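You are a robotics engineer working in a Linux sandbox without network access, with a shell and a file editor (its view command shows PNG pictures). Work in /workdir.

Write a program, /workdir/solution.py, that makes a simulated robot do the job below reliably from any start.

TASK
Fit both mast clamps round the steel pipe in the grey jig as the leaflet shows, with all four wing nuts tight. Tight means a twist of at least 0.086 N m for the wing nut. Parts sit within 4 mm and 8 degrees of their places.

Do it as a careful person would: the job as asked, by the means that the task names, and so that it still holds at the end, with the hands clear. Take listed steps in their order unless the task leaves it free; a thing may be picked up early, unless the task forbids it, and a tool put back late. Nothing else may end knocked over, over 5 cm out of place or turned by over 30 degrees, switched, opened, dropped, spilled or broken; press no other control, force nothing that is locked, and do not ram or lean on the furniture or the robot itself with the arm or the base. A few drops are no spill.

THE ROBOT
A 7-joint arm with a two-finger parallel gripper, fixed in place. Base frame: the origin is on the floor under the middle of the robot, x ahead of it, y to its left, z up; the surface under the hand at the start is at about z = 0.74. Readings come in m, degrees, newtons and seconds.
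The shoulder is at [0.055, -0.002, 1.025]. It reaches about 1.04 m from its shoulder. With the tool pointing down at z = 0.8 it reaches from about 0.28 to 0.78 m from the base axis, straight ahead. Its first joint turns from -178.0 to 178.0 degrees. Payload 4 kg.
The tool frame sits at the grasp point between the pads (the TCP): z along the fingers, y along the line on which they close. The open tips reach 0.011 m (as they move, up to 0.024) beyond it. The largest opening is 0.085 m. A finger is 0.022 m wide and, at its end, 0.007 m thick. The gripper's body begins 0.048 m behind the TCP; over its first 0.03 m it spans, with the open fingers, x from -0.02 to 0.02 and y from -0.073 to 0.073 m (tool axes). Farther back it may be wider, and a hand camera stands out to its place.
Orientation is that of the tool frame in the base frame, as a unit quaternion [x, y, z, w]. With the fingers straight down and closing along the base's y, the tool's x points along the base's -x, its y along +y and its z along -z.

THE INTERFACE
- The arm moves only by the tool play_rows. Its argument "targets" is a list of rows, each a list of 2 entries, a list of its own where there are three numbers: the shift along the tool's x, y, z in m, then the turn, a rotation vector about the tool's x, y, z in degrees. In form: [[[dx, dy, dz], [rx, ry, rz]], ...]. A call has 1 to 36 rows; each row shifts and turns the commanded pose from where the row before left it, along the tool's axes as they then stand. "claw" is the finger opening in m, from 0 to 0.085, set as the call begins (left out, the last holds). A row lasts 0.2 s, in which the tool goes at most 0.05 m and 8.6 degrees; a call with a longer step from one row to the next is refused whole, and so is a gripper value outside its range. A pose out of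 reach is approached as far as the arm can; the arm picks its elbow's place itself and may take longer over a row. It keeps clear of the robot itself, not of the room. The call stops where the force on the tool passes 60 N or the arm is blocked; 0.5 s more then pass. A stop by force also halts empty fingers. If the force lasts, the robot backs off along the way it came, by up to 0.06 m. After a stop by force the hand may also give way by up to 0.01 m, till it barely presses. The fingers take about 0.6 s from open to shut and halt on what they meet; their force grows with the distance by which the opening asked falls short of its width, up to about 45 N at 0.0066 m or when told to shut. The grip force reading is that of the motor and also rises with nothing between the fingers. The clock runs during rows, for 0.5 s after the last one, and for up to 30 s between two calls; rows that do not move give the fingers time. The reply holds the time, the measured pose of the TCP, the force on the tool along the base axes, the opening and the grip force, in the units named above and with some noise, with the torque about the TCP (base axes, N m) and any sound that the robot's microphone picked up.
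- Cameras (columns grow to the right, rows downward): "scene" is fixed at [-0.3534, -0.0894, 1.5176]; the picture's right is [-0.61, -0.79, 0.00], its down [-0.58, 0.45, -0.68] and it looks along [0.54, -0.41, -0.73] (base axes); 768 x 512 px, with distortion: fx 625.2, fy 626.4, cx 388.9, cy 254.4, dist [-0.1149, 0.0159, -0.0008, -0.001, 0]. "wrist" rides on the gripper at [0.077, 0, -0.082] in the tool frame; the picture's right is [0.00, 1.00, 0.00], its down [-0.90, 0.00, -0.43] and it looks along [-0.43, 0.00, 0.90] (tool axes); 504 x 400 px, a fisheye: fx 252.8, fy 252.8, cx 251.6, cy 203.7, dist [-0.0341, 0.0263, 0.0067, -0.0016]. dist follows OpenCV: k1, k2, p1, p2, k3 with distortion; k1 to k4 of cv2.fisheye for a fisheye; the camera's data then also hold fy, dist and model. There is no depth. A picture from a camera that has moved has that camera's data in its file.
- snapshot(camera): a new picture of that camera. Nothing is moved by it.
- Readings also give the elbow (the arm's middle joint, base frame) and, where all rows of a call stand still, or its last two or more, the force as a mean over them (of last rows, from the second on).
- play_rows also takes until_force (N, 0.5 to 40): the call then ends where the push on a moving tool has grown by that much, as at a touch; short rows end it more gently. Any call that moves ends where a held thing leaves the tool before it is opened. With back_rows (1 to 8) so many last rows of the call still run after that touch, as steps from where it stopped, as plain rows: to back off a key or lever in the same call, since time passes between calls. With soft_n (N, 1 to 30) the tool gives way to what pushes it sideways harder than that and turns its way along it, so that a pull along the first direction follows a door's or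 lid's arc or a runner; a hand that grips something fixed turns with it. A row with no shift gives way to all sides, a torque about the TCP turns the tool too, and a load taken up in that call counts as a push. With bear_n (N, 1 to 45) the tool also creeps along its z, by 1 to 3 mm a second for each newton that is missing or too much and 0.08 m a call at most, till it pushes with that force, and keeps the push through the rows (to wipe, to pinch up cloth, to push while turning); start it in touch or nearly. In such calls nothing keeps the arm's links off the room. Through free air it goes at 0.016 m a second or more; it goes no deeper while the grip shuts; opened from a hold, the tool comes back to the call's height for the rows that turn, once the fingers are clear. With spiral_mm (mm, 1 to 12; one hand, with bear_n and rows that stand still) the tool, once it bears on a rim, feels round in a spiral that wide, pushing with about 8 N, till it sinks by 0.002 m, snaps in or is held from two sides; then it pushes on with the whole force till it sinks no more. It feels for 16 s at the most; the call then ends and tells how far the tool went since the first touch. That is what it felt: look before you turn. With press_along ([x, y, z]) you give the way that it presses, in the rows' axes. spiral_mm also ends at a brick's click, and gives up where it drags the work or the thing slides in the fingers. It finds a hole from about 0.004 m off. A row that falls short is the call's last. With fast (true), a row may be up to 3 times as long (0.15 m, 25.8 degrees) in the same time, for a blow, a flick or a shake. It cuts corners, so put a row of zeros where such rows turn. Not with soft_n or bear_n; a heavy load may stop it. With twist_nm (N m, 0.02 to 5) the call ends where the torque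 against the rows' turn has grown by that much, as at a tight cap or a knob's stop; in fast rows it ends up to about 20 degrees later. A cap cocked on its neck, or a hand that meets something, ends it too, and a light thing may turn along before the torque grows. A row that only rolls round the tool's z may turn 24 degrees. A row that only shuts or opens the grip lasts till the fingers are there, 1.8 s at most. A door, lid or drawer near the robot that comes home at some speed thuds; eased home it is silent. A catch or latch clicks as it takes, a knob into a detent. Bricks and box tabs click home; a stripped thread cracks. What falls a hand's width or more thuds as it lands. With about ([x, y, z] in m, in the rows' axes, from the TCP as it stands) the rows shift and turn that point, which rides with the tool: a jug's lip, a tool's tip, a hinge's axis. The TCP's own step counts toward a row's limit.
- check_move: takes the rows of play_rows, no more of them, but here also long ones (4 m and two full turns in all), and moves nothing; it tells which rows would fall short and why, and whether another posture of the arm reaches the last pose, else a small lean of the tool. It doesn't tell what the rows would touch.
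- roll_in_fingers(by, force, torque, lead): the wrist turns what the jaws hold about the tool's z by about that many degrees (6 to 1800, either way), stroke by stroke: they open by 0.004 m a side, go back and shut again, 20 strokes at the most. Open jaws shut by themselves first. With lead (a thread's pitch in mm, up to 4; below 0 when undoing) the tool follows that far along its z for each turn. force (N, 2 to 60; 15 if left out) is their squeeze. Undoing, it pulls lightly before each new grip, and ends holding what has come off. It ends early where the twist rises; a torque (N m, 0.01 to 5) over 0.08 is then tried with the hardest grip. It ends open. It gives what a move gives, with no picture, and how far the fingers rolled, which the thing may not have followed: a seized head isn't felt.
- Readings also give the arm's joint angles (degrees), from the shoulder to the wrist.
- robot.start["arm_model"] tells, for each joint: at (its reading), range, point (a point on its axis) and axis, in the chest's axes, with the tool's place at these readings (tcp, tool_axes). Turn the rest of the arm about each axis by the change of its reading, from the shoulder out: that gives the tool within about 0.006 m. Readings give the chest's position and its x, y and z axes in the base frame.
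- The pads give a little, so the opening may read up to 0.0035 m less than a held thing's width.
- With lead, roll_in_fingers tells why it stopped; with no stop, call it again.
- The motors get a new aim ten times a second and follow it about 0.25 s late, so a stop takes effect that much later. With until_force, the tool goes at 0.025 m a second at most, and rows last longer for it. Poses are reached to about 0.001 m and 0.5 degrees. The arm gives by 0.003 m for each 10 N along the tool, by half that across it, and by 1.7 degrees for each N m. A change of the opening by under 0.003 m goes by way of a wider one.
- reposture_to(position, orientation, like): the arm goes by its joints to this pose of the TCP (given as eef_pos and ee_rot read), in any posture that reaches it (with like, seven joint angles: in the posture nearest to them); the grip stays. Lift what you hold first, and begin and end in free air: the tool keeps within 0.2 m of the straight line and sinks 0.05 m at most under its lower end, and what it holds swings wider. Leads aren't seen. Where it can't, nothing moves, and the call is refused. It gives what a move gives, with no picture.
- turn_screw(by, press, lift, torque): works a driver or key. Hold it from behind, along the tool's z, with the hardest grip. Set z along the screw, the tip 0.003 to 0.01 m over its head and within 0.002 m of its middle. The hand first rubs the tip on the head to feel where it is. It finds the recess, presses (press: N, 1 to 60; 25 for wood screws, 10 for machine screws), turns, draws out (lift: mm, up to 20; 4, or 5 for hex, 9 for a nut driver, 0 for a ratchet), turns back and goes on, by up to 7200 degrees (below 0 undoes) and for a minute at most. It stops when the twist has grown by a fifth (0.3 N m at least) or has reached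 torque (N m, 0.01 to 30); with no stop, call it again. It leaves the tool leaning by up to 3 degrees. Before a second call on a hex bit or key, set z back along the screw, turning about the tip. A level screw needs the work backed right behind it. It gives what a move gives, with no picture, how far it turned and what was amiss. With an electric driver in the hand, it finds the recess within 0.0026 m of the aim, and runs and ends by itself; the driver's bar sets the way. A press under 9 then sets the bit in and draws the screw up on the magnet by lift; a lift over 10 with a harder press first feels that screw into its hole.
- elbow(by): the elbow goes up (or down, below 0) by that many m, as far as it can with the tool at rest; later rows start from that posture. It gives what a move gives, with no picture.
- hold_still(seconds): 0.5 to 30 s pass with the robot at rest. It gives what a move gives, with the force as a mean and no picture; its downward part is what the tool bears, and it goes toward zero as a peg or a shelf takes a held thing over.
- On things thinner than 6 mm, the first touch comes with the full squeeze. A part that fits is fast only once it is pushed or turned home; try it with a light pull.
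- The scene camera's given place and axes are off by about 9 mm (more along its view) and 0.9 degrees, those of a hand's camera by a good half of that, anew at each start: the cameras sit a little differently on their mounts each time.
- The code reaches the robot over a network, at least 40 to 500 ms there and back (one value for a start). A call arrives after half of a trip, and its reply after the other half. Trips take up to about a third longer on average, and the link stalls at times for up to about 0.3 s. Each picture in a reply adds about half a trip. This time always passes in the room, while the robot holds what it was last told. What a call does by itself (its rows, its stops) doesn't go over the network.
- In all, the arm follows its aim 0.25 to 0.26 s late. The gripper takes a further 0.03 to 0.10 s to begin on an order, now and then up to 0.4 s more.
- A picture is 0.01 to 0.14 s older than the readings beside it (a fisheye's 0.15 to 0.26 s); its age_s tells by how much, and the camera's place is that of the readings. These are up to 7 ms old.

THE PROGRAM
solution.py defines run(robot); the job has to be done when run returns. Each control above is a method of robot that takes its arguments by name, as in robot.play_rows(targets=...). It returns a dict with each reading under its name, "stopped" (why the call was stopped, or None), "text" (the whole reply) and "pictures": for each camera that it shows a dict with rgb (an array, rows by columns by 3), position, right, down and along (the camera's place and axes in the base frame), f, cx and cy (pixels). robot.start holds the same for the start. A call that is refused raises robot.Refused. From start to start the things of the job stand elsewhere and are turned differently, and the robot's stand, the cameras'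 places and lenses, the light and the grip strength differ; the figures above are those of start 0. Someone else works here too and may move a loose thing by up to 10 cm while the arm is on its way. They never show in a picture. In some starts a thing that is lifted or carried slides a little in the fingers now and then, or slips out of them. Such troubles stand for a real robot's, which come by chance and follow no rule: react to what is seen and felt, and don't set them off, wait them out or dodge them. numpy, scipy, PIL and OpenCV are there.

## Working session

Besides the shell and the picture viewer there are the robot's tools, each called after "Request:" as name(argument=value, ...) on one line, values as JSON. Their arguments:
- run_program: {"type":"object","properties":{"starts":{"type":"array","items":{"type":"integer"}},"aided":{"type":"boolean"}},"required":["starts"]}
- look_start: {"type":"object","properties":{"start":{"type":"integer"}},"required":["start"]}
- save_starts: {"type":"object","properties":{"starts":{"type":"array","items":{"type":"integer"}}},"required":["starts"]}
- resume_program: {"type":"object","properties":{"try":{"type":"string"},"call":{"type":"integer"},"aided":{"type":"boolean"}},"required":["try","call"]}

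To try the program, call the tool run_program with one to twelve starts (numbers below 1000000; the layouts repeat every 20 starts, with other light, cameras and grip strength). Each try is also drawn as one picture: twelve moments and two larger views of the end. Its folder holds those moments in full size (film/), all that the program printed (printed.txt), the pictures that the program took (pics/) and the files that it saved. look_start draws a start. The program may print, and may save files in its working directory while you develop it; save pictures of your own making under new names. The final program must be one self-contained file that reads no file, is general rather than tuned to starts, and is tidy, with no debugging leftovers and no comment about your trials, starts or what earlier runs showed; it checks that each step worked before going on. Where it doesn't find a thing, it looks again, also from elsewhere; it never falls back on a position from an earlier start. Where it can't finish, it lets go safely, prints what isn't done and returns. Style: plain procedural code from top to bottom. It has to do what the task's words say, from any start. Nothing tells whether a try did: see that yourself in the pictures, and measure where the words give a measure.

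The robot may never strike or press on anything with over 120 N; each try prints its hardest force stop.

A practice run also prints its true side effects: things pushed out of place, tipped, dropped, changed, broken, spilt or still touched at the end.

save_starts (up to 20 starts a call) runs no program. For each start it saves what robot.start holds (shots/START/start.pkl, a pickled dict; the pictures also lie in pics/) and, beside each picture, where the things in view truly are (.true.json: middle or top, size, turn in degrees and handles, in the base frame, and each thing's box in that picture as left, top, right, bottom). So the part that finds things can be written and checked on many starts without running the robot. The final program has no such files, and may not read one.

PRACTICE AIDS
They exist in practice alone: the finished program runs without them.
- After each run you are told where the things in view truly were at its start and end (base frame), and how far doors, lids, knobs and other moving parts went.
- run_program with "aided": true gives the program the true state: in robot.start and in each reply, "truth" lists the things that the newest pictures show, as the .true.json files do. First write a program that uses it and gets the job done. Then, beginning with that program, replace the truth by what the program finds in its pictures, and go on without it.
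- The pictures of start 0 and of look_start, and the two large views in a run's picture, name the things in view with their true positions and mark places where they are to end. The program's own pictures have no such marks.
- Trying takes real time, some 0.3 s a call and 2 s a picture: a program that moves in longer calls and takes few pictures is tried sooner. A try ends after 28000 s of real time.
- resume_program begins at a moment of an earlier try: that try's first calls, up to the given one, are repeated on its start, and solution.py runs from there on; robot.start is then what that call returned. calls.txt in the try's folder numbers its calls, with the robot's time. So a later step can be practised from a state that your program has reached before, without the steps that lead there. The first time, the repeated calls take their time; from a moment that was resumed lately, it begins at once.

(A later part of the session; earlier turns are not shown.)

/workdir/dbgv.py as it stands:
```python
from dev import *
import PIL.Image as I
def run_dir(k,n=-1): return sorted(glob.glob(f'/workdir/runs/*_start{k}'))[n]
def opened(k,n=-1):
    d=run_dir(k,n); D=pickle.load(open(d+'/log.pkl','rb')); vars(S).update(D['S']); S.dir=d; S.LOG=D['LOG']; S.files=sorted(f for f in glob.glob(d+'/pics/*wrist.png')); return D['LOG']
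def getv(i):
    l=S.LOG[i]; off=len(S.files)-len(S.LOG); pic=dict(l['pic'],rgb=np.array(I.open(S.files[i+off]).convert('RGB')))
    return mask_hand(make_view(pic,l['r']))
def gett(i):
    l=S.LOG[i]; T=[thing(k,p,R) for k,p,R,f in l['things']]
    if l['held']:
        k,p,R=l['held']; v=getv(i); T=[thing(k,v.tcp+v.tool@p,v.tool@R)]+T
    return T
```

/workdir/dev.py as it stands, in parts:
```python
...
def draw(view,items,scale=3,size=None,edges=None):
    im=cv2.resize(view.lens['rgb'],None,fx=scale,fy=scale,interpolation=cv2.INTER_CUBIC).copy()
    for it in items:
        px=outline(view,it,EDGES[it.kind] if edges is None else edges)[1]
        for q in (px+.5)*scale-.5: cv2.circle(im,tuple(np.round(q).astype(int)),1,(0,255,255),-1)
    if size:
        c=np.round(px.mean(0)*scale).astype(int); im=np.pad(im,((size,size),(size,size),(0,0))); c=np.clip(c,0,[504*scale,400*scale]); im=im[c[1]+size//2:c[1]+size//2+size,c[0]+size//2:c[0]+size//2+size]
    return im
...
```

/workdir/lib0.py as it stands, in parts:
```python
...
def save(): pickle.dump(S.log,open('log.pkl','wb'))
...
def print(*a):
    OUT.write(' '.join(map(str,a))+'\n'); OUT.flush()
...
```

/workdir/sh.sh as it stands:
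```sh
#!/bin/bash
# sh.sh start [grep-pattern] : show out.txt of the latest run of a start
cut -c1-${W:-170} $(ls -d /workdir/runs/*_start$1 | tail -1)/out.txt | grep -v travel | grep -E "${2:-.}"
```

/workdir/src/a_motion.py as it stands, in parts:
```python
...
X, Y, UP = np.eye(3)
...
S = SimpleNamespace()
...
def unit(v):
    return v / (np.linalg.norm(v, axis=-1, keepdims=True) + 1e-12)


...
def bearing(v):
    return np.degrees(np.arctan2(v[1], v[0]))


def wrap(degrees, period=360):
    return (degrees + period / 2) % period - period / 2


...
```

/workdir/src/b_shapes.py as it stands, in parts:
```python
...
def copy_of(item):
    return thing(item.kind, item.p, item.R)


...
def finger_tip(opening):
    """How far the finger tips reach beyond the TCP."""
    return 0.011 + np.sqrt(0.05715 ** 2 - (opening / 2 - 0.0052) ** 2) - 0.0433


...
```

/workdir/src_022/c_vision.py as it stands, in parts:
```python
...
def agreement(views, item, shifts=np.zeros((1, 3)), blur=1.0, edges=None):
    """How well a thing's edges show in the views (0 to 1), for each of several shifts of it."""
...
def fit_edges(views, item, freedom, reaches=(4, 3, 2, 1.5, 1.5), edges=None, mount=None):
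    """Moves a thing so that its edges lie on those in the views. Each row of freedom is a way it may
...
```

Request:
run_program(starts=[70,71,72,73,74,75,76,77,78,80,81,82], aided=true)

```text
start 70: the program ran to its end; ended at 1860 s after 1050 calls; force stops 0; side effects: none; picture: runs/027_start70/film.png
truly, at the start (base frame, m): grey clamp jig middle [0.591, -0.089, 0.773], turned 0.0 degrees; short steel pipe middle [0.672, 0.115, 0.77], turned -86.0 degrees; u-bolt middle [0.567, 0.16, 0.758], turned -176.0 degrees; pipe saddle middle [0.469, -0.253, 0.752], turned 42.0 degrees; u-bolt middle [0.575, 0.056, 0.758], turned -176.0 degrees; pipe saddle middle [0.677, -0.299, 0.752], turned -81.0 degrees; wing nut middle [0.576, -0.281, 0.75], turned -17.0 degrees; wing nut middle [0.426, -0.519, 0.75], turned 174.0 degrees; wing nut middle [0.466, -0.467, 0.75], turned 109.0 degrees; wing nut middle [0.572, -0.575, 0.75], turned 137.0 degrees; red pipe tray middle [0.617, 0.111, 0.749], turned -86.0 degrees
truly, at the end (base frame, m): grey clamp jig middle [0.591, -0.089, 0.773], turned 0.0 degrees; short steel pipe middle [0.592, -0.089, 0.784], turned 180.0 degrees; u-bolt middle [0.539, -0.089, 0.79], turned -1.0 degrees; pipe saddle middle [0.643, -0.09, 0.807], turned 0.0 degrees; u-bolt middle [0.643, -0.089, 0.79], turned -1.0 degrees; pipe saddle middle [0.54, -0.089, 0.807], turned 180.0 degrees; wing nut middle [0.643, -0.061, 0.829], turned -166.0 degrees; wing nut middle [0.539, -0.061, 0.829], turned -36.0 degrees; wing nut middle [0.643, -0.118, 0.828], turned -140.0 degrees; wing nut middle [0.539, -0.118, 0.829], turned -107.0 degrees; red pipe tray middle [0.617, 0.111, 0.749], turned -86.0 degrees; mast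 clamps leaflet middle [0.847, -0.155, 0.873], turned -90.0 degrees; red saddle tray middle [0.627, -0.434, 0.746], turned -90.0 degrees
Setback: a move was stopped: the held thing left the tool
Setback: a move was stopped: fell short
Setback: a move was stopped: the held thing left the tool
Setback: a move was stopped: the held thing left the tool; the commanded pose is now the measured one
Setback: there is no way to grip the bolt
Setback: something is in the way of the bolt
Setback: a move was stopped: fell short
Setback: a move was stopped: the held thing left the tool
Both clamps are fitted and tight.

start 71: the program ran to its end; ended at 2196 s after 1088 calls; force stops 0; side effects: none; picture: runs/027_start71/film.png
truly, at the start (base frame, m): grey clamp jig middle [0.523, 0.005, 0.773], turned -18.0 degrees; short steel pipe middle [0.705, 0.076, 0.764], turned 85.0 degrees; u-bolt middle [0.594, 0.355, 0.758], turned -177.0 degrees; pipe saddle middle [0.788, -0.354, 0.752], turned -2.0 degrees; u-bolt middle [0.599, 0.251, 0.758], turned -177.0 degrees; pipe saddle middle [0.701, -0.166, 0.754], turned 177.0 degrees; wing nut middle [0.56, -0.395, 0.75], turned 125.0 degrees; wing nut middle [0.573, -0.231, 0.754], turned -113.0 degrees; wing nut middle [0.664, -0.372, 0.754], turned 24.0 degrees; wing nut middle [0.491, -0.167, 0.75], turned 177.0 degrees; red pipe tray middle [0.642, 0.306, 0.749], turned -87.0 degrees
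truly, at the end (base frame, m): grey clamp jig middle [0.523, 0.005, 0.773], turned -18.0 degrees; short steel pipe middle [0.523, 0.005, 0.784], turned 162.0 degrees; u-bolt middle [0.572, -0.011, 0.79], turned 162.0 degrees; pipe saddle middle [0.572, -0.012, 0.807], turned -18.0 degrees; u-bolt middle [0.474, 0.021, 0.79], turned 161.0 degrees; pipe saddle middle [0.474, 0.02, 0.807], turned -18.0 degrees; wing nut middle [0.564, -0.038, 0.829], turned 60.0 degrees; wing nut middle [0.482, 0.047, 0.829], turned -60.0 degrees; wing nut middle [0.585, -0.004, 0.829], turned 142.0 degrees; wing nut middle [0.464, -0.007, 0.828], turned 62.0 degrees; red saddle tray middle [0.659, -0.28, 0.746], turned -90.0 degrees
Setback: a move was stopped: the held thing left the tool
Setback: a move was stopped: the held thing left the tool
Setback: the nut is not where it was
Setback: a nut was not found
Setback: a nut was not found
Setback: a nut was not found
Setback: a nut was not found
Setback: a nut was not found
Setback: a nut was not found
Not done: run a wing nut down; tighten a wing nut; make sure that a wing nut is still tight; look the assembly over

start 72: the program ran to its end; ended at 1257 s after 624 calls; force stops 0; side effects: none; picture: runs/027_start72/film.png
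truly, at the start (base frame, m): grey clamp jig middle [0.437, 0.195, 0.773], turned -56.0 degrees; short steel pipe middle [0.593, 0.471, 0.77], turned -95.0 degrees; u-bolt middle [0.498, 0.532, 0.758], turned 175.0 degrees; pipe saddle middle [0.625, 0.095, 0.752], turned 22.0 degrees; u-bolt middle [0.488, 0.428, 0.758], turned 175.0 degrees; pipe saddle middle [0.592, -0.14, 0.756], turned -123.0 degrees; wing nut middle [0.64, 0.248, 0.75], turned 27.0 degrees; wing nut middle [0.619, 0.196, 0.75], turned 129.0 degrees; wing nut middle [0.676, -0.063, 0.75], turned -73.0 degrees; wing nut middle [0.572, 0.051, 0.75], turned 85.0 degrees; red pipe tray middle [0.539, 0.476, 0.749], turned -95.0 degrees
truly, at the end (base frame, m): grey clamp jig middle [0.437, 0.195, 0.773], turned -56.0 degrees; short steel pipe middle [0.437, 0.195, 0.784], turned -56.0 degrees; u-bolt middle [0.467, 0.152, 0.79], turned 124.0 degrees; pipe saddle middle [0.56, -0.445, 0.752], turned -151.0 degrees; u-bolt middle [0.408, 0.238, 0.79], turned 124.0 degrees; pipe saddle middle [0.408, 0.238, 0.807], turned 124.0 degrees; wing nut middle [0.64, 0.248, 0.75], turned 27.0 degrees; wing nut middle [0.619, 0.196, 0.75], turned 129.0 degrees; wing nut middle [0.676, -0.063, 0.75], turned -73.0 degrees; wing nut middle [0.572, 0.051, 0.75], turned 85.0 degrees; red saddle tray middle [0.558, -0.08, 0.746], turned -90.0 degrees; mast clamps leaflet middle [0.796, 0.297, 0.873], turned -96.0 degrees
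Setback: a move was stopped: the held thing left the tool
Setback: the saddle is not where it was
Setback: a move was stopped: stopped in row 17: the held thing left the tool; the commanded pose is now the measured one
Setback: a move was stopped: stopped in row 22: the arm was blocked (hand on something outside); the commanded pose is now the measured one
Setback: a move was stopped: stopped in row 22: the arm was blocked (forearm on something outside); the commanded pose is now the measured one
Setback: a move was stopped: stopped in row 20: the arm was blocked; the commanded pose is now the measured one
Setback: a move was stopped: stopped in row 36: the arm was blocked (forearm on something outside); the commanded pose is now the measured one
Setback: a move was stopped: stopped in row 22: the arm was blocked (hand on something outside); the commanded pose is now the measured one
Setback: a move was stopped: stopped in row 23: the arm was blocked (forearm on something outside); the commanded pose is now the measured one
Setback: a move was stopped: stopped in row 21: the held thing left the tool; the commanded pose is now the measured one
Not done: set a saddle on a U-bolt; run a wing nut down; tighten a wing nut; make sure that a wing nut is still tight; look the assembly over

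start 73: the program ran to its end; ended at 2263 s after 1189 calls; force stops 0; side effects: none; picture: runs/027_start73/film.png
truly, at the start (base frame, m): grey clamp jig middle [0.531, 0.1, 0.773], turned -163.0 degrees; short steel pipe middle [0.671, 0.427, 0.77], turned -89.0 degrees; u-bolt middle [0.57, 0.477, 0.758], turned -179.0 degrees; pipe saddle middle [0.623, -0.121, 0.756], turned -10.0 degrees; u-bolt middle [0.572, 0.373, 0.758], turned -179.0 degrees; pipe saddle middle [0.438, -0.138, 0.752], turned 2.0 degrees; wing nut middle [0.72, 0.22, 0.75], turned -89.0 degrees; wing nut middle [0.724, -0.206, 0.75], turned 33.0 degrees; wing nut middle [0.637, -0.216, 0.754], turned 61.0 degrees; wing nut middle [0.463, -0.039, 0.75], turned -104.0 degrees
truly, at the end (base frame, m): grey clamp jig middle [0.531, 0.1, 0.773], turned -163.0 degrees; short steel pipe middle [0.531, 0.1, 0.784], turned -163.0 degrees; u-bolt middle [0.481, 0.085, 0.79], turned -164.0 degrees; pipe saddle middle [0.481, 0.086, 0.807], turned 17.0 degrees; u-bolt middle [0.581, 0.115, 0.79], turned -164.0 degrees; pipe saddle middle [0.58, 0.116, 0.807], turned 17.0 degrees; wing nut middle [0.473, 0.112, 0.829], turned 81.0 degrees; wing nut middle [0.511, -0.333, 0.747], turned -45.0 degrees; wing nut middle [0.588, 0.089, 0.829], turned -41.0 degrees; wing nut middle [0.573, 0.144, 0.828], turned -102.0 degrees; red saddle tray middle [0.608, -0.13, 0.746], turned -90.0 degrees; mast clamps leaflet middle [0.846, 0.164, 0.873], turned -92.0 degrees
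Setback: the bolt does not go into its place
Setback: the bolt does not go into its place
Setback: a move was stopped: stopped in row 15: the held thing left the tool; the commanded pose is now the measured one
Setback: a move was stopped: the held thing left the tool
Setback: a move was stopped: the held thing left the tool
Setback: the fingers missed the nut
Setback: the fingers missed the nut
Setback: the fingers missed the nut
Setback: a move was stopped: stopped in row 8: the held thing left the tool; the commanded pose is now the measured one
Setback: the fingers missed the nut
Setback: the fingers missed the nut
Setback: a move was stopped: stopped in row 2: the held thing left the tool; the commanded pose is now the measured one
Not done: run a wing nut down; tighten a wing nut; make sure that a wing nut is still tight; look the assembly over

start 74: the program ran to its end; ended at 728 s after 431 calls; force stops 0; side effects: none; picture: runs/027_start74/film.png
truly, at the start (base frame, m): grey clamp jig middle [0.318, 0.356, 0.773], turned 131.0 degrees; short steel pipe middle [0.092, 0.527, 0.764], turned 151.0 degrees; u-bolt middle [0.126, 0.684, 0.758], turned -135.0 degrees; pipe saddle middle [0.423, 0.236, 0.754], turned 143.0 degrees; u-bolt middle [0.2, 0.61, 0.758], turned -135.0 degrees; pipe saddle middle [0.678, 0.309, 0.755], turned 131.0 degrees; wing nut middle [0.66, 0.211, 0.754], turned -115.0 degrees; wing nut middle [0.641, 0.098, 0.75], turned -141.0 degrees; wing nut middle [0.51, 0.369, 0.75], turned 82.0 degrees; wing nut middle [0.488, 0.206, 0.75], turned -14.0 degrees; red saddle tray middle [0.593, 0.267, 0.746], turned -45.0 degrees
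truly, at the end (base frame, m): grey clamp jig middle [0.284, 0.4, 0.773], turned 137.0 degrees; short steel pipe middle [0.089, 0.153, 0.07], turned 141.0 degrees; u-bolt middle [0.323, 0.365, 0.79], turned 137.0 degrees; pipe saddle middle [0.423, 0.236, 0.754], turned 143.0 degrees; u-bolt middle [0.246, 0.436, 0.79], turned 137.0 degrees; pipe saddle middle [0.678, 0.309, 0.755], turned 131.0 degrees; wing nut middle [0.66, 0.211, 0.754], turned -115.0 degrees; wing nut middle [0.641, 0.098, 0.75], turned -141.0 degrees; wing nut middle [0.51, 0.369, 0.75], turned 82.0 degrees; wing nut middle [0.488, 0.206, 0.75], turned -14.0 degrees; red saddle tray middle [0.593, 0.267, 0.746], turned -45.0 degrees; blue shorts middle [0.842, 0.193, 0.772]
Setback: the jig does not show clearly
Setback: a move was stopped: the held thing left the tool
Setback: the pipe is not where it was
Setback: the pipe is not where it was
Setback: the pipe is not where it was
Setback: the pipe is not where it was
Setback: the pipe is not where it was
Setback: the pipe is not where it was
Setback: the pipe is not where it was
Not done: lay the pipe into the U-bolts; set a saddle on a U-bolt; run a wing nut down; tighten a wing nut; make sure that a wing nut is still tight; look the assembly over

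start 75: the program ran to its end; ended at 1838 s after 944 calls; force stops 0; side effects: none; picture: runs/027_start75/film.png
truly, at the start (base frame, m): grey clamp jig middle [0.655, 0.048, 0.773], turned -6.0 degrees; short steel pipe middle [0.798, 0.281, 0.77], turned -73.0 degrees; u-bolt middle [0.686, 0.302, 0.758], turned -163.0 degrees; pipe saddle middle [0.595, -0.252, 0.752], turned -44.0 degrees; u-bolt middle [0.716, 0.203, 0.758], turned -163.0 degrees; pipe saddle middle [0.621, -0.437, 0.752], turned 42.0 degrees; wing nut middle [0.862, -0.118, 0.75], turned 82.0 degrees; wing nut middle [0.729, -0.234, 0.754], turned 83.0 degrees; wing nut middle [0.638, -0.073, 0.75], turned 31.0 degrees; wing nut middle [0.577, -0.166, 0.75], turned -115.0 degrees
truly, at the end (base frame, m): grey clamp jig middle [0.655, 0.048, 0.773], turned -6.0 degrees; short steel pipe middle [0.655, 0.048, 0.784], turned -6.0 degrees; u-bolt middle [0.707, 0.043, 0.79], turned -5.0 degrees; pipe saddle middle [0.604, 0.054, 0.807], turned -6.0 degrees; u-bolt middle [0.603, 0.054, 0.79], turned -7.0 degrees; pipe saddle middle [0.707, 0.043, 0.807], turned 174.0 degrees; wing nut middle [0.573, -0.21, 0.747], turned -33.0 degrees; wing nut middle [0.812, -0.254, 0.751], turned -76.0 degrees; wing nut middle [0.607, 0.082, 0.829], turned 167.0 degrees; wing nut middle [0.6, 0.026, 0.829], turned 63.0 degrees; red saddle tray middle [0.77, -0.293, 0.746], turned -93.0 degrees
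Setback: the bolt does not go into its place
Setback: the nut has moved
Setback: a move was stopped: the held thing left the tool
Setback: a move was stopped: the held thing left the tool
Setback: a move was stopped: stopped in row 5: the held thing left the tool; the commanded pose is now the measured one
Setback: the fingers missed the nut
Setback: the fingers missed the nut
Setback: a move was stopped: stopped in row 11: the held thing left the tool; the commanded pose is now the measured one
Setback: the fingers missed the nut
Setback: the fingers missed the nut
Setback: the fingers missed the nut
Not done: run a wing nut down; tighten a wing nut; make sure that a wing nut is still tight; look the assembly over

start 76: the program ran to its end; ended at 2014 s after 1039 calls; force stops 0; side effects: none; picture: runs/027_start76/film.png
truly, at the start (base frame, m): grey clamp jig middle [0.466, 0.215, 0.773], turned 113.0 degrees; short steel pipe middle [0.615, 0.463, 0.77], turned -93.0 degrees; u-bolt middle [0.516, 0.519, 0.758], turned 177.0 degrees; pipe saddle middle [0.585, -0.081, 0.756], turned 158.0 degrees; u-bolt middle [0.512, 0.415, 0.758], turned 177.0 degrees; pipe saddle middle [0.402, -0.162, 0.752], turned 27.0 degrees; wing nut middle [0.605, -0.171, 0.754], turned -142.0 degrees; wing nut middle [0.696, -0.029, 0.75], turned 57.0 degrees; wing nut middle [0.646, 0.119, 0.75], turned 82.0 degrees; wing nut middle [0.413, -0.004, 0.75], turned 146.0 degrees; red pipe tray middle [0.56, 0.465, 0.749], turned -93.0 degrees
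truly, at the end (base frame, m): grey clamp jig middle [0.466, 0.215, 0.773], turned 113.0 degrees; short steel pipe middle [0.466, 0.215, 0.784], turned -67.0 degrees; u-bolt middle [0.486, 0.167, 0.79], turned 112.0 degrees; pipe saddle middle [0.486, 0.167, 0.807], turned 113.0 degrees; u-bolt middle [0.446, 0.263, 0.79], turned 112.0 degrees; pipe saddle middle [0.445, 0.262, 0.807], turned 113.0 degrees; wing nut middle [0.418, 0.252, 0.828], turned 100.0 degrees; wing nut middle [0.459, 0.156, 0.828], turned 86.0 degrees; wing nut middle [0.56, 0.16, 0.747], turned 121.0 degrees; wing nut middle [0.471, 0.273, 0.829], turned 107.0 degrees; mast clamps leaflet middle [0.789, 0.231, 0.873], turned -90.0 degrees; red saddle tray middle [0.558, -0.08, 0.746], turned -90.0 degrees; red pipe tray middle [0.56, 0.465, 0.749], turned -93.0 degrees
Setback: a move was stopped: the held thing left the tool
Setback: the nut is not where it was
Setback: a move was stopped: the held thing left the tool
Setback: there is no way to grip the nut
Setback: there is no way to grip the nut
Setback: there is no way to grip the nut
Setback: there is no way to grip the nut
Setback: a move was stopped: the held thing left the tool
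Setback: there is no way to grip the nut
Setback: there is no way to grip the nut
Setback: there is no way to grip the nut
Setback: there is no way to grip the nut
Setback: there is no way to grip the nut
Setback: there is no way to grip the nut
Setback: there is no way to grip the nut
Setback: there is no way to grip the nut
Not done: run a wing nut down; tighten a wing nut; make sure that a wing nut is still tight; look the assembly over

start 77: the program ran to its end; ended at 2175 s after 1066 calls; force stops 0; side effects: none; picture: runs/027_start77/film.png
truly, at the start (base frame, m): grey clamp jig middle [0.534, -0.016, 0.773], turned -33.0 degrees; short steel pipe middle [0.649, 0.289, 0.77], turned -88.0 degrees; u-bolt middle [0.547, 0.337, 0.758], turned -178.0 degrees; pipe saddle middle [0.659, -0.304, 0.756], turned -70.0 degrees; u-bolt middle [0.551, 0.233, 0.758], turned -178.0 degrees; pipe saddle middle [0.432, -0.189, 0.752], turned 121.0 degrees; wing nut middle [0.691, -0.082, 0.75], turned -179.0 degrees; wing nut middle [0.471, -0.317, 0.75], turned -68.0 degrees; wing nut middle [0.681, -0.155, 0.75], turned -17.0 degrees; wing nut middle [0.747, -0.328, 0.75], turned 39.0 degrees; mast clamps leaflet middle [0.842, -0.007, 0.873], turned -92.0 degrees; red pipe tray middle [0.595, 0.287, 0.749], turned -88.0 degrees
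truly, at the end (base frame, m): grey clamp jig middle [0.534, -0.016, 0.773], turned -33.0 degrees; short steel pipe middle [0.534, -0.016, 0.784], turned 147.0 degrees; u-bolt middle [0.577, -0.045, 0.79], turned -34.0 degrees; pipe saddle middle [0.577, -0.046, 0.807], turned -33.0 degrees; u-bolt middle [0.491, 0.012, 0.79], turned 146.0 degrees; pipe saddle middle [0.49, 0.012, 0.807], turned 147.0 degrees; wing nut middle [0.506, 0.035, 0.829], turned -109.0 degrees; wing nut middle [0.474, -0.012, 0.828], turned -119.0 degrees; wing nut middle [0.561, -0.069, 0.828], turned 57.0 degrees; wing nut middle [0.435, -0.428, 0.747], turned -137.0 degrees; red saddle tray middle [0.609, -0.28, 0.746], turned -90.0 degrees; mast clamps leaflet middle [0.843, -0.007, 0.873], turned -92.0 degrees
Setback: a move was stopped: the held thing left the tool
Setback: a move was stopped: the held thing left the tool
Setback: the fingers missed the nut
Setback: the fingers missed the nut
Setback: a move was stopped: the held thing left the tool
Setback: a move was stopped: stopped in row 12: the held thing left the tool; the commanded pose is now the measured one
Setback: the fingers missed the nut
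Setback: the fingers missed the nut
Setback: the fingers missed the nut
Setback: the fingers missed the nut
Setback: the fingers missed the nut
Setback: the fingers missed the nut
Not done: run a wing nut down; tighten a wing nut; make sure that a wing nut is still tight; look the assembly over

start 78: the program ran to its end; ended at 2389 s after 1294 calls; force stops 0; side effects: none; picture: runs/027_start78/film.png
truly, at the start (base frame, m): grey clamp jig middle [0.593, -0.128, 0.773], turned -90.0 degrees; short steel pipe middle [0.642, 0.185, 0.77], turned -79.0 degrees; u-bolt middle [0.533, 0.217, 0.758], turned -169.0 degrees; pipe saddle middle [0.403, -0.372, 0.752], turned 31.0 degrees; u-bolt middle [0.553, 0.115, 0.758], turned -169.0 degrees; pipe saddle middle [0.623, -0.456, 0.756], turned 88.0 degrees; wing nut middle [0.522, 0.013, 0.75], turned 30.0 degrees; wing nut middle [0.76, -0.327, 0.75], turned 4.0 degrees; wing nut middle [0.47, -0.266, 0.75], turned 45.0 degrees; wing nut middle [0.482, -0.382, 0.75], turned 16.0 degrees; red saddle tray middle [0.608, -0.38, 0.746], turned -90.0 degrees; mast clamps leaflet middle [0.825, -0.06, 0.873], turned -89.0 degrees
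truly, at the end (base frame, m): grey clamp jig middle [0.593, -0.128, 0.773], turned -90.0 degrees; short steel pipe middle [0.593, -0.128, 0.784], turned -90.0 degrees; u-bolt middle [0.593, -0.18, 0.79], turned 89.0 degrees; pipe saddle middle [0.593, -0.076, 0.807], turned -90.0 degrees; u-bolt middle [0.593, -0.076, 0.79], turned 90.0 degrees; pipe saddle middle [0.593, -0.18, 0.807], turned 90.0 degrees; wing nut middle [0.565, -0.076, 0.83], turned 18.0 degrees; wing nut middle [0.621, -0.18, 0.829], turned 63.0 degrees; wing nut middle [0.622, -0.076, 0.828], turned 114.0 degrees; wing nut middle [0.564, -0.18, 0.828], turned 176.0 degrees; red saddle tray middle [0.608, -0.38, 0.746], turned -90.0 degrees; mast clamps leaflet middle [0.825, -0.06, 0.873], turned -89.0 degrees; red pipe tray middle [0.588, 0.175, 0.749], turned -79.0 degrees
Setback: a move was stopped: the held thing left the tool
Setback: a move was stopped: the held thing left the tool
Setback: a move was stopped: the held thing left the tool
Setback: the fingers missed the nut
Setback: the fingers missed the nut
Setback: the fingers missed the nut
Setback: a move was stopped: stopped in row 3: the held thing left the tool; the commanded pose is now the measured one
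Both clamps are fitted and tight.

start 80: the program ran to its end; ended at 2036 s after 955 calls; force stops 0; side effects: none; picture: runs/027_start80/film.png
truly, at the start (base frame, m): grey clamp jig middle [0.159, -0.514, 0.773], turned 143.0 degrees; short steel pipe middle [0.449, -0.653, 0.77], turned -170.0 degrees; u-bolt middle [0.483, -0.545, 0.758], turned 100.0 degrees; pipe saddle middle [-0.113, -0.641, 0.756], turned -34.0 degrees; u-bolt middle [0.38, -0.563, 0.758], turned 100.0 degrees; pipe saddle middle [-0.045, -0.403, 0.752], turned 54.0 degrees; wing nut middle [0.004, -0.477, 0.75], turned 99.0 degrees; wing nut middle [-0.094, -0.47, 0.75], turned 13.0 degrees; wing nut middle [0.008, -0.708, 0.75], turned -143.0 degrees; wing nut middle [-0.188, -0.626, 0.754], turned -93.0 degrees
truly, at the end (base frame, m): grey clamp jig middle [0.159, -0.514, 0.773], turned 143.0 degrees; short steel pipe middle [0.159, -0.514, 0.784], turned 143.0 degrees; u-bolt middle [0.2, -0.546, 0.79], turned -37.0 degrees; pipe saddle middle [0.201, -0.546, 0.807], turned -37.0 degrees; u-bolt middle [0.117, -0.482, 0.79], turned 143.0 degrees; pipe saddle middle [0.117, -0.481, 0.807], turned -37.0 degrees; wing nut middle [0.101, -0.503, 0.831], turned -21.0 degrees; wing nut middle [-0.289, -0.432, 0.747], turned -124.0 degrees; wing nut middle [0.008, -0.708, 0.75], turned -143.0 degrees; wing nut middle [-0.19, -0.626, 0.754], turned -93.0 degrees; red saddle tray middle [-0.132, -0.608, 0.746], turned -180.0 degrees; mast clamps leaflet middle [0.155, -0.838, 0.873], turned 180.0 degrees
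Setback: a move was stopped: the held thing left the tool
Setback: a move was stopped: the held thing left the tool
Setback: the fingers missed the nut
Setback: the wing nut does not take the thread
Setback: the wing nut does not take the thread
Setback: the wing nut does not take the thread
Setback: the wing nut does not take the thread
Setback: the fingers missed the nut
Setback: the fingers missed the nut
Not done: run a wing nut down; tighten a wing nut; make sure that a wing nut is still tight; look the assembly over

start 81: the program ran to its end; ended at 854 s after 492 calls; force stops 0; side effects: u bolt on the floor; picture: runs/027_start81/film.png
truly, at the start (base frame, m): grey clamp jig middle [0.678, -0.095, 0.773], turned -90.0 degrees; short steel pipe middle [0.535, 0.115, 0.764], turned 91.0 degrees; u-bolt middle [0.67, 0.241, 0.758], turned 179.0 degrees; pipe saddle middle [0.571, -0.519, 0.752], turned 81.0 degrees; u-bolt middle [0.668, 0.137, 0.758], turned 179.0 degrees; pipe saddle middle [0.628, -0.346, 0.754], turned 85.0 degrees; wing nut middle [0.775, -0.176, 0.75], turned 93.0 degrees; wing nut middle [0.778, -0.116, 0.75], turned -86.0 degrees; wing nut middle [0.554, -0.13, 0.75], turned -26.0 degrees; wing nut middle [0.643, -0.29, 0.754], turned -8.0 degrees; red pipe tray middle [0.715, 0.188, 0.749], turned -91.0 degrees; red saddle tray middle [0.722, -0.37, 0.746], turned -89.0 degrees
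truly, at the end (base frame, m): grey clamp jig middle [0.678, -0.095, 0.773], turned -90.0 degrees; short steel pipe middle [0.532, 0.115, 0.764], turned 91.0 degrees; pipe saddle middle [0.571, -0.519, 0.752], turned 81.0 degrees; u-bolt middle [0.557, 0.132, 0.775], turned -179.0 degrees; pipe saddle middle [0.628, -0.346, 0.754], turned 85.0 degrees; wing nut middle [0.775, -0.176, 0.75], turned 93.0 degrees; wing nut middle [0.778, -0.116, 0.75], turned -86.0 degrees; wing nut middle [0.554, -0.13, 0.75], turned -26.0 degrees; wing nut middle [0.643, -0.29, 0.754], turned -8.0 degrees; red pipe tray middle [0.715, 0.188, 0.749], turned -91.0 degrees
Setback: a move was stopped: the held thing left the tool
Setback: the bolt is not where it was
Setback: a move was stopped: the held thing left the tool
Setback: the bolt is not where it was
Setback: a bolt was not found
Setback: a bolt was not found
Setback: a bolt was not found
Setback: a bolt was not found
Not done: set a U-bolt into the jig; lay the pipe into the U-bolts; set a saddle on a U-bolt; run a wing nut down; tighten a wing nut; make sure that a wing nut is still tight; look the assembly over

start 82: the program ran to its end; ended at 1196 s after 609 calls; force stops 0; side effects: u bolt on the floor; picture: runs/027_start82/film.png
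truly, at the start (base frame, m): grey clamp jig middle [0.52, -0.143, 0.773], turned 154.0 degrees; short steel pipe middle [0.695, 0.194, 0.77], turned -84.0 degrees; u-bolt middle [0.59, 0.235, 0.758], turned -174.0 degrees; pipe saddle middle [0.709, -0.105, 0.752], turned 23.0 degrees; u-bolt middle [0.6, 0.132, 0.758], turned -174.0 degrees; pipe saddle middle [0.463, -0.358, 0.752], turned 157.0 degrees; wing nut middle [0.628, 0.017, 0.75], turned -124.0 degrees; wing nut middle [0.525, -0.277, 0.75], turned 127.0 degrees; wing nut middle [0.788, -0.442, 0.75], turned -105.0 degrees; wing nut middle [0.557, -0.529, 0.75], turned 1.0 degrees; red saddle tray middle [0.658, -0.38, 0.746], turned -90.0 degrees
truly, at the end (base frame, m): grey clamp jig middle [0.52, -0.143, 0.773], turned 154.0 degrees; short steel pipe middle [0.695, 0.194, 0.77], turned -84.0 degrees; u-bolt middle [0.32, 0.204, 0.004], turned -118.0 degrees; pipe saddle middle [0.709, -0.105, 0.752], turned 23.0 degrees; u-bolt middle [0.473, -0.12, 0.79], turned 154.0 degrees; pipe saddle middle [0.463, -0.358, 0.752], turned 157.0 degrees; wing nut middle [0.628, 0.017, 0.75], turned -124.0 degrees; wing nut middle [0.525, -0.277, 0.75], turned 127.0 degrees; wing nut middle [0.788, -0.442, 0.75], turned -105.0 degrees; wing nut middle [0.557, -0.529, 0.75], turned 1.0 degrees; red pipe tray middle [0.64, 0.188, 0.749], turned -84.0 degrees
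Setback: a move was stopped: the held thing left the tool
Setback: a move was stopped: fell short
Setback: a move was stopped: fell short
Setback: a move was stopped: the held thing left the tool
Setback: the bolt is not where it was
Setback: a bolt was not found
Setback: a bolt was not found
Setback: a bolt was not found
Setback: a bolt was not found
Setback: a bolt was not found
Setback: a bolt was not found
Not done: set a U-bolt into the jig; lay the pipe into the U-bolts; set a saddle on a U-bolt; run a wing nut down; tighten a wing nut; make sure that a wing nut is still tight; look the assembly over
```

```bash
cd /workdir; ./sh.sh 73 | sed -n '4,34p' | cut -c1-150; echo; ./sh.sh 75 | grep -B9 -A3 "does not go" | cut -c1-150
```

```text
62 p10 ## fit_bolt (1,)
99 p12 located bolt [0.6102 0.3734 0.7565] [-1.   -0.   -0.03] 0.84 [0.94 0.96] vs [ 0.2 -0.3 -0.5] tilt 90
99 p12 cost 7.6
99 p12 chosen bolt 0.065 True False [ 36.  60.   0.  59.  -1.  62. -34.]
109 p13 before grip bolt 0.93 0.89 vs [ 0.4 -0.1 -0.2] tilt 90
122 p14 hold bolt 0.0646 0.74 0.83 [-0.5 -0.  -1.7] [ 0.   2.4 -0. ] vs [ 0.6 -0.2  0.5] tilt 90
135 p14 lowered 0.7 [-0.9, 0.4, 0.0]
147 p16 located bolt [0.5335 0.3733 0.7578] [-1.  0. -0.] 0.85 [0.94 0.95] vs [-0.5  0.2 -0.1] tilt 90
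147 p16 cost 4.0
147 p16 chosen bolt 0.065 True True [ 61.  60.   0. 110. -65. -56.  10.]
147 p16 perch [0.017 0.016 0.015 0.017 0.016 0.015 0.016 0.015 0.014 0.016 0.015 0.014]
167 p17 before grip bolt 0.91 0.85 vs [-0.5  0.3  0.1] tilt 90
178 p18 hold bolt 0.0647 0.93 0.94 [ 0.2 -0.2  0.1] [-0.   0.3  0. ] vs [-0.7  0.1  0.8] tilt 90
180 p18 perch [ 0.008  0.016  0.015 -0.003  0.016  0.015  0.016  0.015  0.014  0.016  0.015  0.014]
194 p19 hold bolt 0.0644 0.61 0.87 [ 0.5  0.2 -0.1] [ 0.  -3.7 -0. ] vs [1.8 0.9 1.4] tilt 6
194 p19 jig [-0.1 -0.1  0. ] -0.03 0.79 0.79
196 p20 hold bolt 0.0644 0.86 0.87 [0.  0.2 0. ] [-0.  -0.4 -0. ] vs [ 0.3 -0.1  0.7] tilt 2
201 p20 lowered 35.6 [-0.9, 0.3, 1.0]
209 p20 lowered 31.2 [0.7, 0.8, 0.2]
214 p20 lowered 36.0 [0.4, 0.5, -0.7]
219 p20 lowered 32.9 [-1.5, 2.0, -0.7]
224 p20 lowered 35.7 [0.5, 0.0, -0.4]
226 p20 SETBACK the bolt does not go into its place
227 p20 ## fit_bolt (1,)
227 p20 perch [-0.     0.015  0.014 -0.006  0.015  0.014  0.015  0.014  0.013  0.015  0.014  0.013]
246 p20 lowered 0.8 [0.7, -0.9, 0.9]
251 p20 perch [0.017 0.016 0.015 0.017 0.016 0.015 0.016 0.015 0.014 0.016 0.015 0.014]
264 p22 located bolt [0.5354 0.3743 0.7561] [-1.    0.   -0.03] 0.78 [0.95 0.93] vs [-0.7  0.5 -0.9] tilt 90
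264 p22 cost 4.6
264 p22 chosen bolt 0.065 True True [ 61.  62.   0. 110. -64. -57.   9.]
264 p22 perch [0.017 0.016 0.015 0.017 0.016 0.015 0.016 0.015 0.014 0.016 0.015 0.014]

295 p31 hold bolt 0.0647 0.8 0.83 [-0.4  0.1 -0.7] [ 0.  -0.3  0. ] vs [0.  0.2 0.5] tilt 1
295 p31 jig [ 0.8 -0.3  0. ] -0.05 0.76 0.76
298 p31 perch [-0.008 -0.009 -0.01  -0.008 -0.009 -0.008  0.015  0.014  0.013  0.009  0.014  0.013]
307 p32 hold bolt 0.0647 0.78 0.86 [ 2.   0.  -1.8] [-0.  -3.3 -0. ] vs [-0.2  0.1  1.2] tilt 3
311 p32 lowered 30.2 [0.6, -2.7, 0.6]
316 p32 lowered 30.2 [-0.7, -0.7, 0.4]
322 p32 lowered 29.3 [0.2, -0.6, -2.1]
329 p32 lowered 35.1 [0.5, -1.1, 0.7]
334 p32 lowered 35.5 [0.5, -0.6, 1.1]
336 p32 SETBACK the bolt does not go into its place
337 p32 ## fit_bolt (-1,)
337 p32 perch [-0.008 -0.009 -0.01  -0.008 -0.009 -0.006  0.016  0.015  0.014  0.013  0.015  0.014]
354 p32 lowered 0.4 [0.1, -0.2, 1.0]
```

```bash
cd /workdir; ./sh.sh 73 | sed -n '35,62p' | grep -v perch | cut -c1-130; awk '$1>=194 && $1<=210' runs/027_start73/rows.txt | cut -c1-215 | sed 's/the commanded.*//' | head -20; grep -h "lowered" runs/02[26]*/out.txt | awk '$5>4 || $4>4' | head
```

```text
281 p23 before grip bolt 0.91 0.86 vs [-0.8  0.4 -0.4] tilt 90
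292 p24 hold bolt 0.0648 0.92 0.93 [ 0.8  0.2 -0.3] [ 0.  -0.4  0. ] vs [-1.  -0.   0.3] tilt 90
307 p25 hold bolt 0.0643 0.59 0.83 [ 0.4  0.  -0.5] [-0. -4. -0.] vs [2.1 0.7 1.5] tilt 7
307 p25 jig [-0.2 -0.1  0. ] -0.07 0.79 0.79
310 p26 hold bolt 0.0643 0.86 0.87 [-0.  -0.1 -0.2] [-0.  -0.2 -0. ] vs [-0.2  0.3  1.1] tilt 3
316 p26 lowered 35.7 [-0.2, -1.6, -0.3]
321 p26 lowered 33.0 [0.3, 2.3, 0.7]
327 p26 lowered 39.0 [0.2, 2.6, 0.5]
331 p26 lowered 39.0 [-0.3, 1.1, -0.4]
336 p26 lowered 22.6 [-0.1, -1.8, -1.9]
338 p26 SETBACK the bolt does not go into its place
340 p26 ## fit_bolt (1,)
357 p26 lowered 6.5 [-0.2, -0.5, 0.7]
376 p28 located bolt [0.536  0.3755 0.7565] [-1.    0.   -0.03] 0.78 [0.95 0.93] vs [-0.1 -0.1 -0.5] tilt 90
376 p28 cost 4.7
376 p28 chosen bolt 0.065 True True [ 62.  62.   0. 109. -66. -57.  10.]
390 p29 before grip bolt 0.91 0.85 vs [ 0.  -0.1 -0.2] tilt 90
400 p30 hold bolt 0.0649 0.92 0.93 [-0.   0.2  0. ] [ 0.   0.2 -0. ] vs [-0.6  0.9  0.7] tilt 90
415 p31 hold bolt 0.0649 0.87 0.88 [ 0.   0.1 -0.1] [ 0.  -0.2  0. ] vs [-0.2  0.7  1.1] tilt 1
415 p31 jig [ 0. -0.  0.] -0.07 0.78 0.78
417 p32 hold bolt 0.0649 0.87 0.88 [0.1 0.1 0.1] [ 0.  -0.4  0. ] vs [-0.2  0.7  1. ] tilt 1
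422 p32 lowered 0.6 [-0.2, -0.5, 1.1]
434 p34 jig [-0.  -0.1  0. ] -0.03 0.85 0.85
    195.3 rows 2 {} [0.5898, 0.1182, 0.9126] e [-0.2 -0.3  1.2] [-0.1  0.1  0.4] F [0.1, -0.3, -0.9] [0.0, -0.02, 0.02] op 0.0644 q [ 10  62 -13  36  12 109  -1] [ 14  61   0  37   2 109   3] 
    196.1 rows 1 {} [0.5895, 0.1182, 0.9129] e [-0.5 -0.3  1.5] [-0.2 -0.   0.3] F [-0.1, 0.0, 0.1] [-0.01, 0.01, 0.01] op 0.0644 q [ 10  62 -13  36  12 110  -1] [ 14  61   0  36   2 109   3] mean force: [-0.02, -0.
    197.6 rows 2 {} [0.5901, 0.1192, 0.8819] e [0.1 0.7 0.5] [-0.2 -0.   0.3] F [0.7, 1.0, -1.7] [0.02, -0.03, 0.0] op 0.0644 q [ 10  63 -13  39  11 105  -1] [ 14  62   0  39   2 105   3] 
    198.6 rows 2 {} [0.5905, 0.1183, 0.8819] e [0.5 0.3 0.9] [-0.2  0.   0.1] F [-0.4, 0.1, -0.5] [0.06, 0.0, 0.01] op 0.0644 q [ 10  63 -13  39  11 105  -1] [ 13  62   0  39   2 105   4] 
    200.7 rows 16 {'until_force': 6} [0.5912, 0.1186, 0.867] e [ 1.2  0.6 39. ] [0.  0.  0.5] F [-0.9, 0.3, 1.0] [0.01, -0.02, -0.16] op 0.0644 q [ 10  64 -13  40  11 104  -1] [ 13  63   0  40   2 103   3] stopped i
    202.2 rows 4 {} [0.5907, 0.1177, 0.8811] e [ 0.7 -0.3 -0.3] [-0.2 -0.1  0.1] F [0.0, -0.3, -0.7] [0.01, 0.01, -0.06] op 0.0644 q [ 10  63 -13  39  11 105  -1] [ 13  62   0  39   2 105   4] 
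    203.2 rows 2 {} [0.5902, 0.1194, 0.8802] e [ 0.5 -0.3 -1.2] [-0.  -0.1 -0.1] F [-1.4, 0.5, -1.1] [-0.02, 0.02, -0.02] op 0.0644 q [ 10  63 -13  39  11 105  -1] [ 14  62   0  39   2 105   4] 
    204.2 rows 2 {} [0.5896, 0.1187, 0.8812] e [ 0.3 -1.3 -1. ] [-0.1 -0.  -0.1] F [-0.7, -0.4, -0.6] [0.0, -0.02, 0.04] op 0.0644 q [ 10  63 -13  39  11 105  -1] [ 14  62   0  40   2 105   4] 
    205.3 rows 2 {} [0.5904, 0.1193, 0.8817] e [ 1.1 -1.2 -0.6] [-0.1 -0.1 -0.2] F [0.0, -1.4, -0.7] [0.01, 0.01, 0.01] op 0.0644 q [ 10  63 -13  39  11 106  -1] [ 14  62   0  39   2 105   4] 
    206.3 rows 2 {} [0.5892, 0.12, 0.882] e [ 0.2 -0.7 -0.1] [-0.1 -0.  -0.2] F [-1.2, 1.0, -1.4] [0.02, 0.0, 0.0] op 0.0644 q [ 10  63 -13  39  11 105  -1] [ 14  62   0  40   2 105   4] 
    208.6 rows 16 {'until_force': 6} [0.5896, 0.121, 0.8626] e [ 0.6  0.3 33.5] [ 0.2 -0.1 -0. ] F [0.7, 0.8, 0.2] [-0.02, -0.06, -0.09] op 0.0644 q [ 10  64 -13  40  11 103  -1] [ 14  63   0  41   1 102   3] stoppe
    210.0 rows 4 {} [0.5906, 0.1202, 0.8818] e [ 1.6 -0.5  0.4] [-0.2  0.1  0.2] F [-0.8, -0.3, -0.6] [-0.01, -0.02, 0.01] op 0.0644 q [ 10  63 -12  39  11 105  -1] [ 14  62   0  39   2 105   3] 
130 p14 lowered False -1.5 [-0.3, 0.9, 2.0]
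201 p20 lowered True 1.5 [0.4, 0.7, -0.2]
267 p26 lowered True -1.4 [-1.3, -0.2, 0.6]
342 p32 lowered True 1.2 [-0.8, -1.0, -0.4]
406 p39 lowered False 0.9 [-0.9, -0.2, 3.4]
474 p49 lowered True -0.0 [0.3, 0.5, -0.2]
539 p59 lowered True 2.0 [0.7, 1.0, 0.4]
109 p14 lowered True 1.9 [-1.0, 0.0, -0.3]
146 p18 lowered True 1.2 [-0.1, 0.3, 0.2]
216 p24 lowered True 1.0 [2.5, 1.6, 1.7]
```

```bash
cd /workdir; cat v1.py; python - <<'EOF'
from dbgv import *
L=opened(73)
for i in (19,20,21):
    l=L[i]; print(i,[ (t['name'],t['centre'],t['yaw'],t['tilt']) for t in l['truth'] if 'bolt' in t['name'] or 'jig' in t['name']])
    v=getv(i); 
    if l['held']:
        b=gett(i)[0]; print(' model tips',b.p*1e3,'z',b.R[:,2].round(3),'y',b.R[:,1].round(3),'centre',(b.p-.038*b.R[:,2])*1e3)
print(S.jig.p,S.jig.R[:,0])
ims=[draw(getv(i),gett(i)[:1],3,600) for i in (19,20)]
I.fromarray(np.hstack(ims)).save('pics/v1.png')
EOF
```

```text
from dbgv import *
import sys
k=int(sys.argv[1]); L=opened(k); ims=[]
kind=sys.argv[2]; size=int(sys.argv[3])
for i in map(int,sys.argv[4:]):
    v=getv(i); S.mount=L[i]['mount']
    name={'nut': 'wing nut', 'saddle': 'pipe saddle', 'bolt': 'u-bolt', 'pipe': 'short steel pipe'}[kind]
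    T=[t for t in L[i]['truth'] if t['name']==name]
    t=min(T,key=lambda t:np.linalg.norm(project(v,np.array([t['centre']]))[0]-[252,130]))
    x,y=project(v,np.array([t['centre']]))[0].astype(int)
    im=np.pad(v.lens['rgb'],((size,size),(size,size),(0,0)))[y:y+2*size,x:x+2*size]
    ims.append(cv2.resize(im,(400,400),interpolation=cv2.INTER_CUBIC))
rows=[np.hstack((ims[j:j+3]+[ims[0]*0]*3)[:3]) for j in range(0,len(ims),3)]
I.fromarray(np.vstack(rows)).save('pics/v1.png')
19 [('grey clamp jig', [0.531, 0.1, 0.773], -163.0, 0), ('u-bolt', [0.57, 0.477, 0.758], -179.0, 90), ('u-bolt', [0.56, 0.11, 0.87], -159.0, 6)]
 model tips [561.77 111.05 909.41] z [-0.  0.  1.] y [ 0.29 -0.96  0.  ] centre [561.81 110.89 871.41]
20 [('grey clamp jig', [0.531, 0.1, 0.773], -163.0, 0), ('u-bolt', [0.57, 0.477, 0.758], -179.0, 90), ('u-bolt', [0.58, 0.115, 0.871], -159.0, 2)]
 model tips [580.21 115.13 909.68] z [-0.    0.01  1.  ] y [ 0.29 -0.96  0.01] centre [580.27 114.94 871.68]
21 [('grey clamp jig', [0.531, 0.1, 0.773], -163.0, 0), ('u-bolt', [0.57, 0.477, 0.758], -179.0, 90), ('u-bolt', [0.574, 0.375, 0.758], 1.0, 90)]
[0.53 0.1  0.74] [0.96 0.29 0.  ]
```

View /workdir/pics/v1.png

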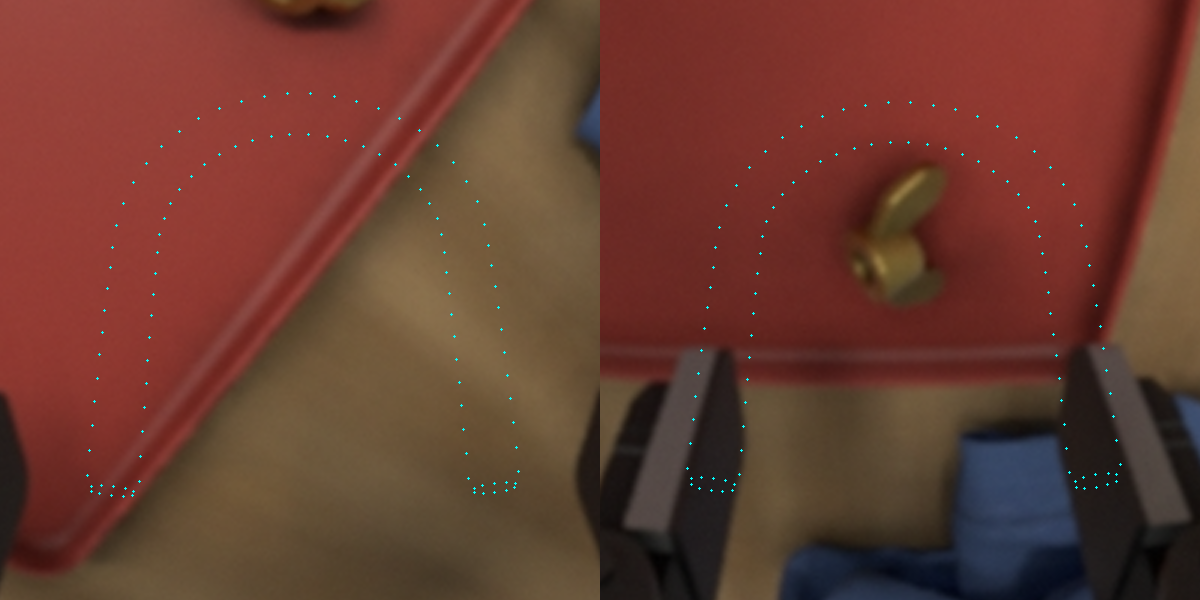

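```bash
cd /workdir; sed -i "s#S.files=sorted(f for f in glob.glob(d+'/pics/\*wrist.png'))#S.files=sorted(glob.glob(d+'/pics/*wrist.png'),key=lambda f:int(os.path.basename(f).split('_')[0]))#" dbgv.py; cat > t28.py <<'EOF'
from dbgv import *
import sys
none=np.zeros(3)
def fit(v,b):
    y=v.tool[:,1]; pads=v.tcp+(finger_tip(v.opening)-0.005)*v.tool[:,2]; down=unit(y[2]*y-UP); aside=np.cross(y,down)
    F=[np.r_[0.0007*down,none],np.r_[0.0005*aside,none],np.r_[0.0002*y,none]]+[np.r_[np.radians(s)*np.cross(a,b.p-pads),s*a] for a,s in ((y,1.5),(down,1.5),(aside,1))]
    return fit_edges([v],copy_of(b),np.array(F),(3,2,1.5,1.5))
for k in map(int,sys.argv[1:]):
    L=opened(k); o=str(k)
    for i,l in enumerate(L):
        if l['held'] and l['held'][0]=='bolt':
            S.mount=l['mount']; v=getv(i); b=gett(i)[0]
            if b.R[2,2]<.9: continue
            t=min([t for t in l['truth'] if t['name']=='u-bolt'],key=lambda t:np.linalg.norm(t['centre']-b.p))
            f=fit(v,b); e=lambda b: wrap(bearing(b.R[:,0])-t['yaw'],180)
            o+=' | %.1f>%.1f t%d/%.1f %.2f>%.2f'%(e(b),e(f),t['tilt'],np.degrees(np.arccos(f.R[2,2])),agreement([v],b)[0],f.score)
    print(o)
EOF
python t28.py 73 75 70 53 54 55 56 57 | cut -c1-330;  python - <<'EOF'
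from dbgv import *
L=opened(73)
ims=[draw(getv(i),gett(i)[:1],3,600) for i in (18,20)]
I.fromarray(np.hstack(ims)).save('pics/v1.png')
EOF
```

```text
73 | -4.2>-4.4 t6/3.2 0.61>0.86 | -4.2>-3.1 t2/0.8 0.86>0.86 | 3.7>4.6 t7/1.6 0.59>0.63 | 3.7>3.6 t3/1.4 0.86>0.88 | 1.0>1.2 t1/0.2 0.87>0.88 | 1.0>1.4 t1/0.5 0.87>0.88 | 1.7>2.6 t5/0.8 0.67>0.69 | 1.9>2.0 t1/0.6 0.88>0.88
75 | -0.1>1.0 t5/1.8 0.57>0.65 | -0.0>0.1 t1/0.3 0.87>0.87 | -0.3>-0.1 t1/1.4 0.80>0.83 | 2.9>2.2 t3/1.4 0.78>0.82 | -3.7>-2.0 t3/1.9 0.76>0.81 | -3.6>-2.7 t2/1.5 0.76>0.80
70 | 0.3>0.1 t0/0.9 0.82>0.83 | 0.3>0.5 t0/0.7 0.82>0.84 | 0.4>0.2 t0/0.2 0.88>0.88 | 0.4>0.3 t0/0.3 0.88>0.87
53 | 1.0>1.8 t0/0.8 0.91>0.92 | 1.0>1.7 t0/0.7 0.92>0.92 | 0.2>0.8 t1/1.0 0.88>0.91 | 0.2>0.7 t1/1.0 0.88>0.91
54 | 0.2>0.1 t1/1.8 0.70>0.78 | 0.2>0.0 t1/1.8 0.71>0.77 | 1.0>0.3 t0/0.8 0.87>0.88 | 1.2>0.4 t0/1.0 0.87>0.87
55 | 0.1>-0.6 t0/0.5 0.81>0.84 | 0.1>-0.5 t1/1.0 0.80>0.84 | 0.2>-0.3 t0/1.6 0.73>0.83 | -0.5>-1.2 t1/1.6 0.70>0.81
56 | -0.3>-0.0 t1/0.5 0.87>0.92 | -0.3>0.1 t1/0.5 0.87>0.92 | -0.1>0.6 t1/0.7 0.83>0.88 | -0.1>0.6 t1/0.7 0.83>0.88
57 | 0.5>-0.3 t1/0.8 0.88>0.89 | 0.5>-0.3 t1/0.8 0.88>0.89 | -0.2>-0.0 t0/0.7 0.81>0.82 | 0.6>0.8 t0/0.9 0.82>0.83
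```

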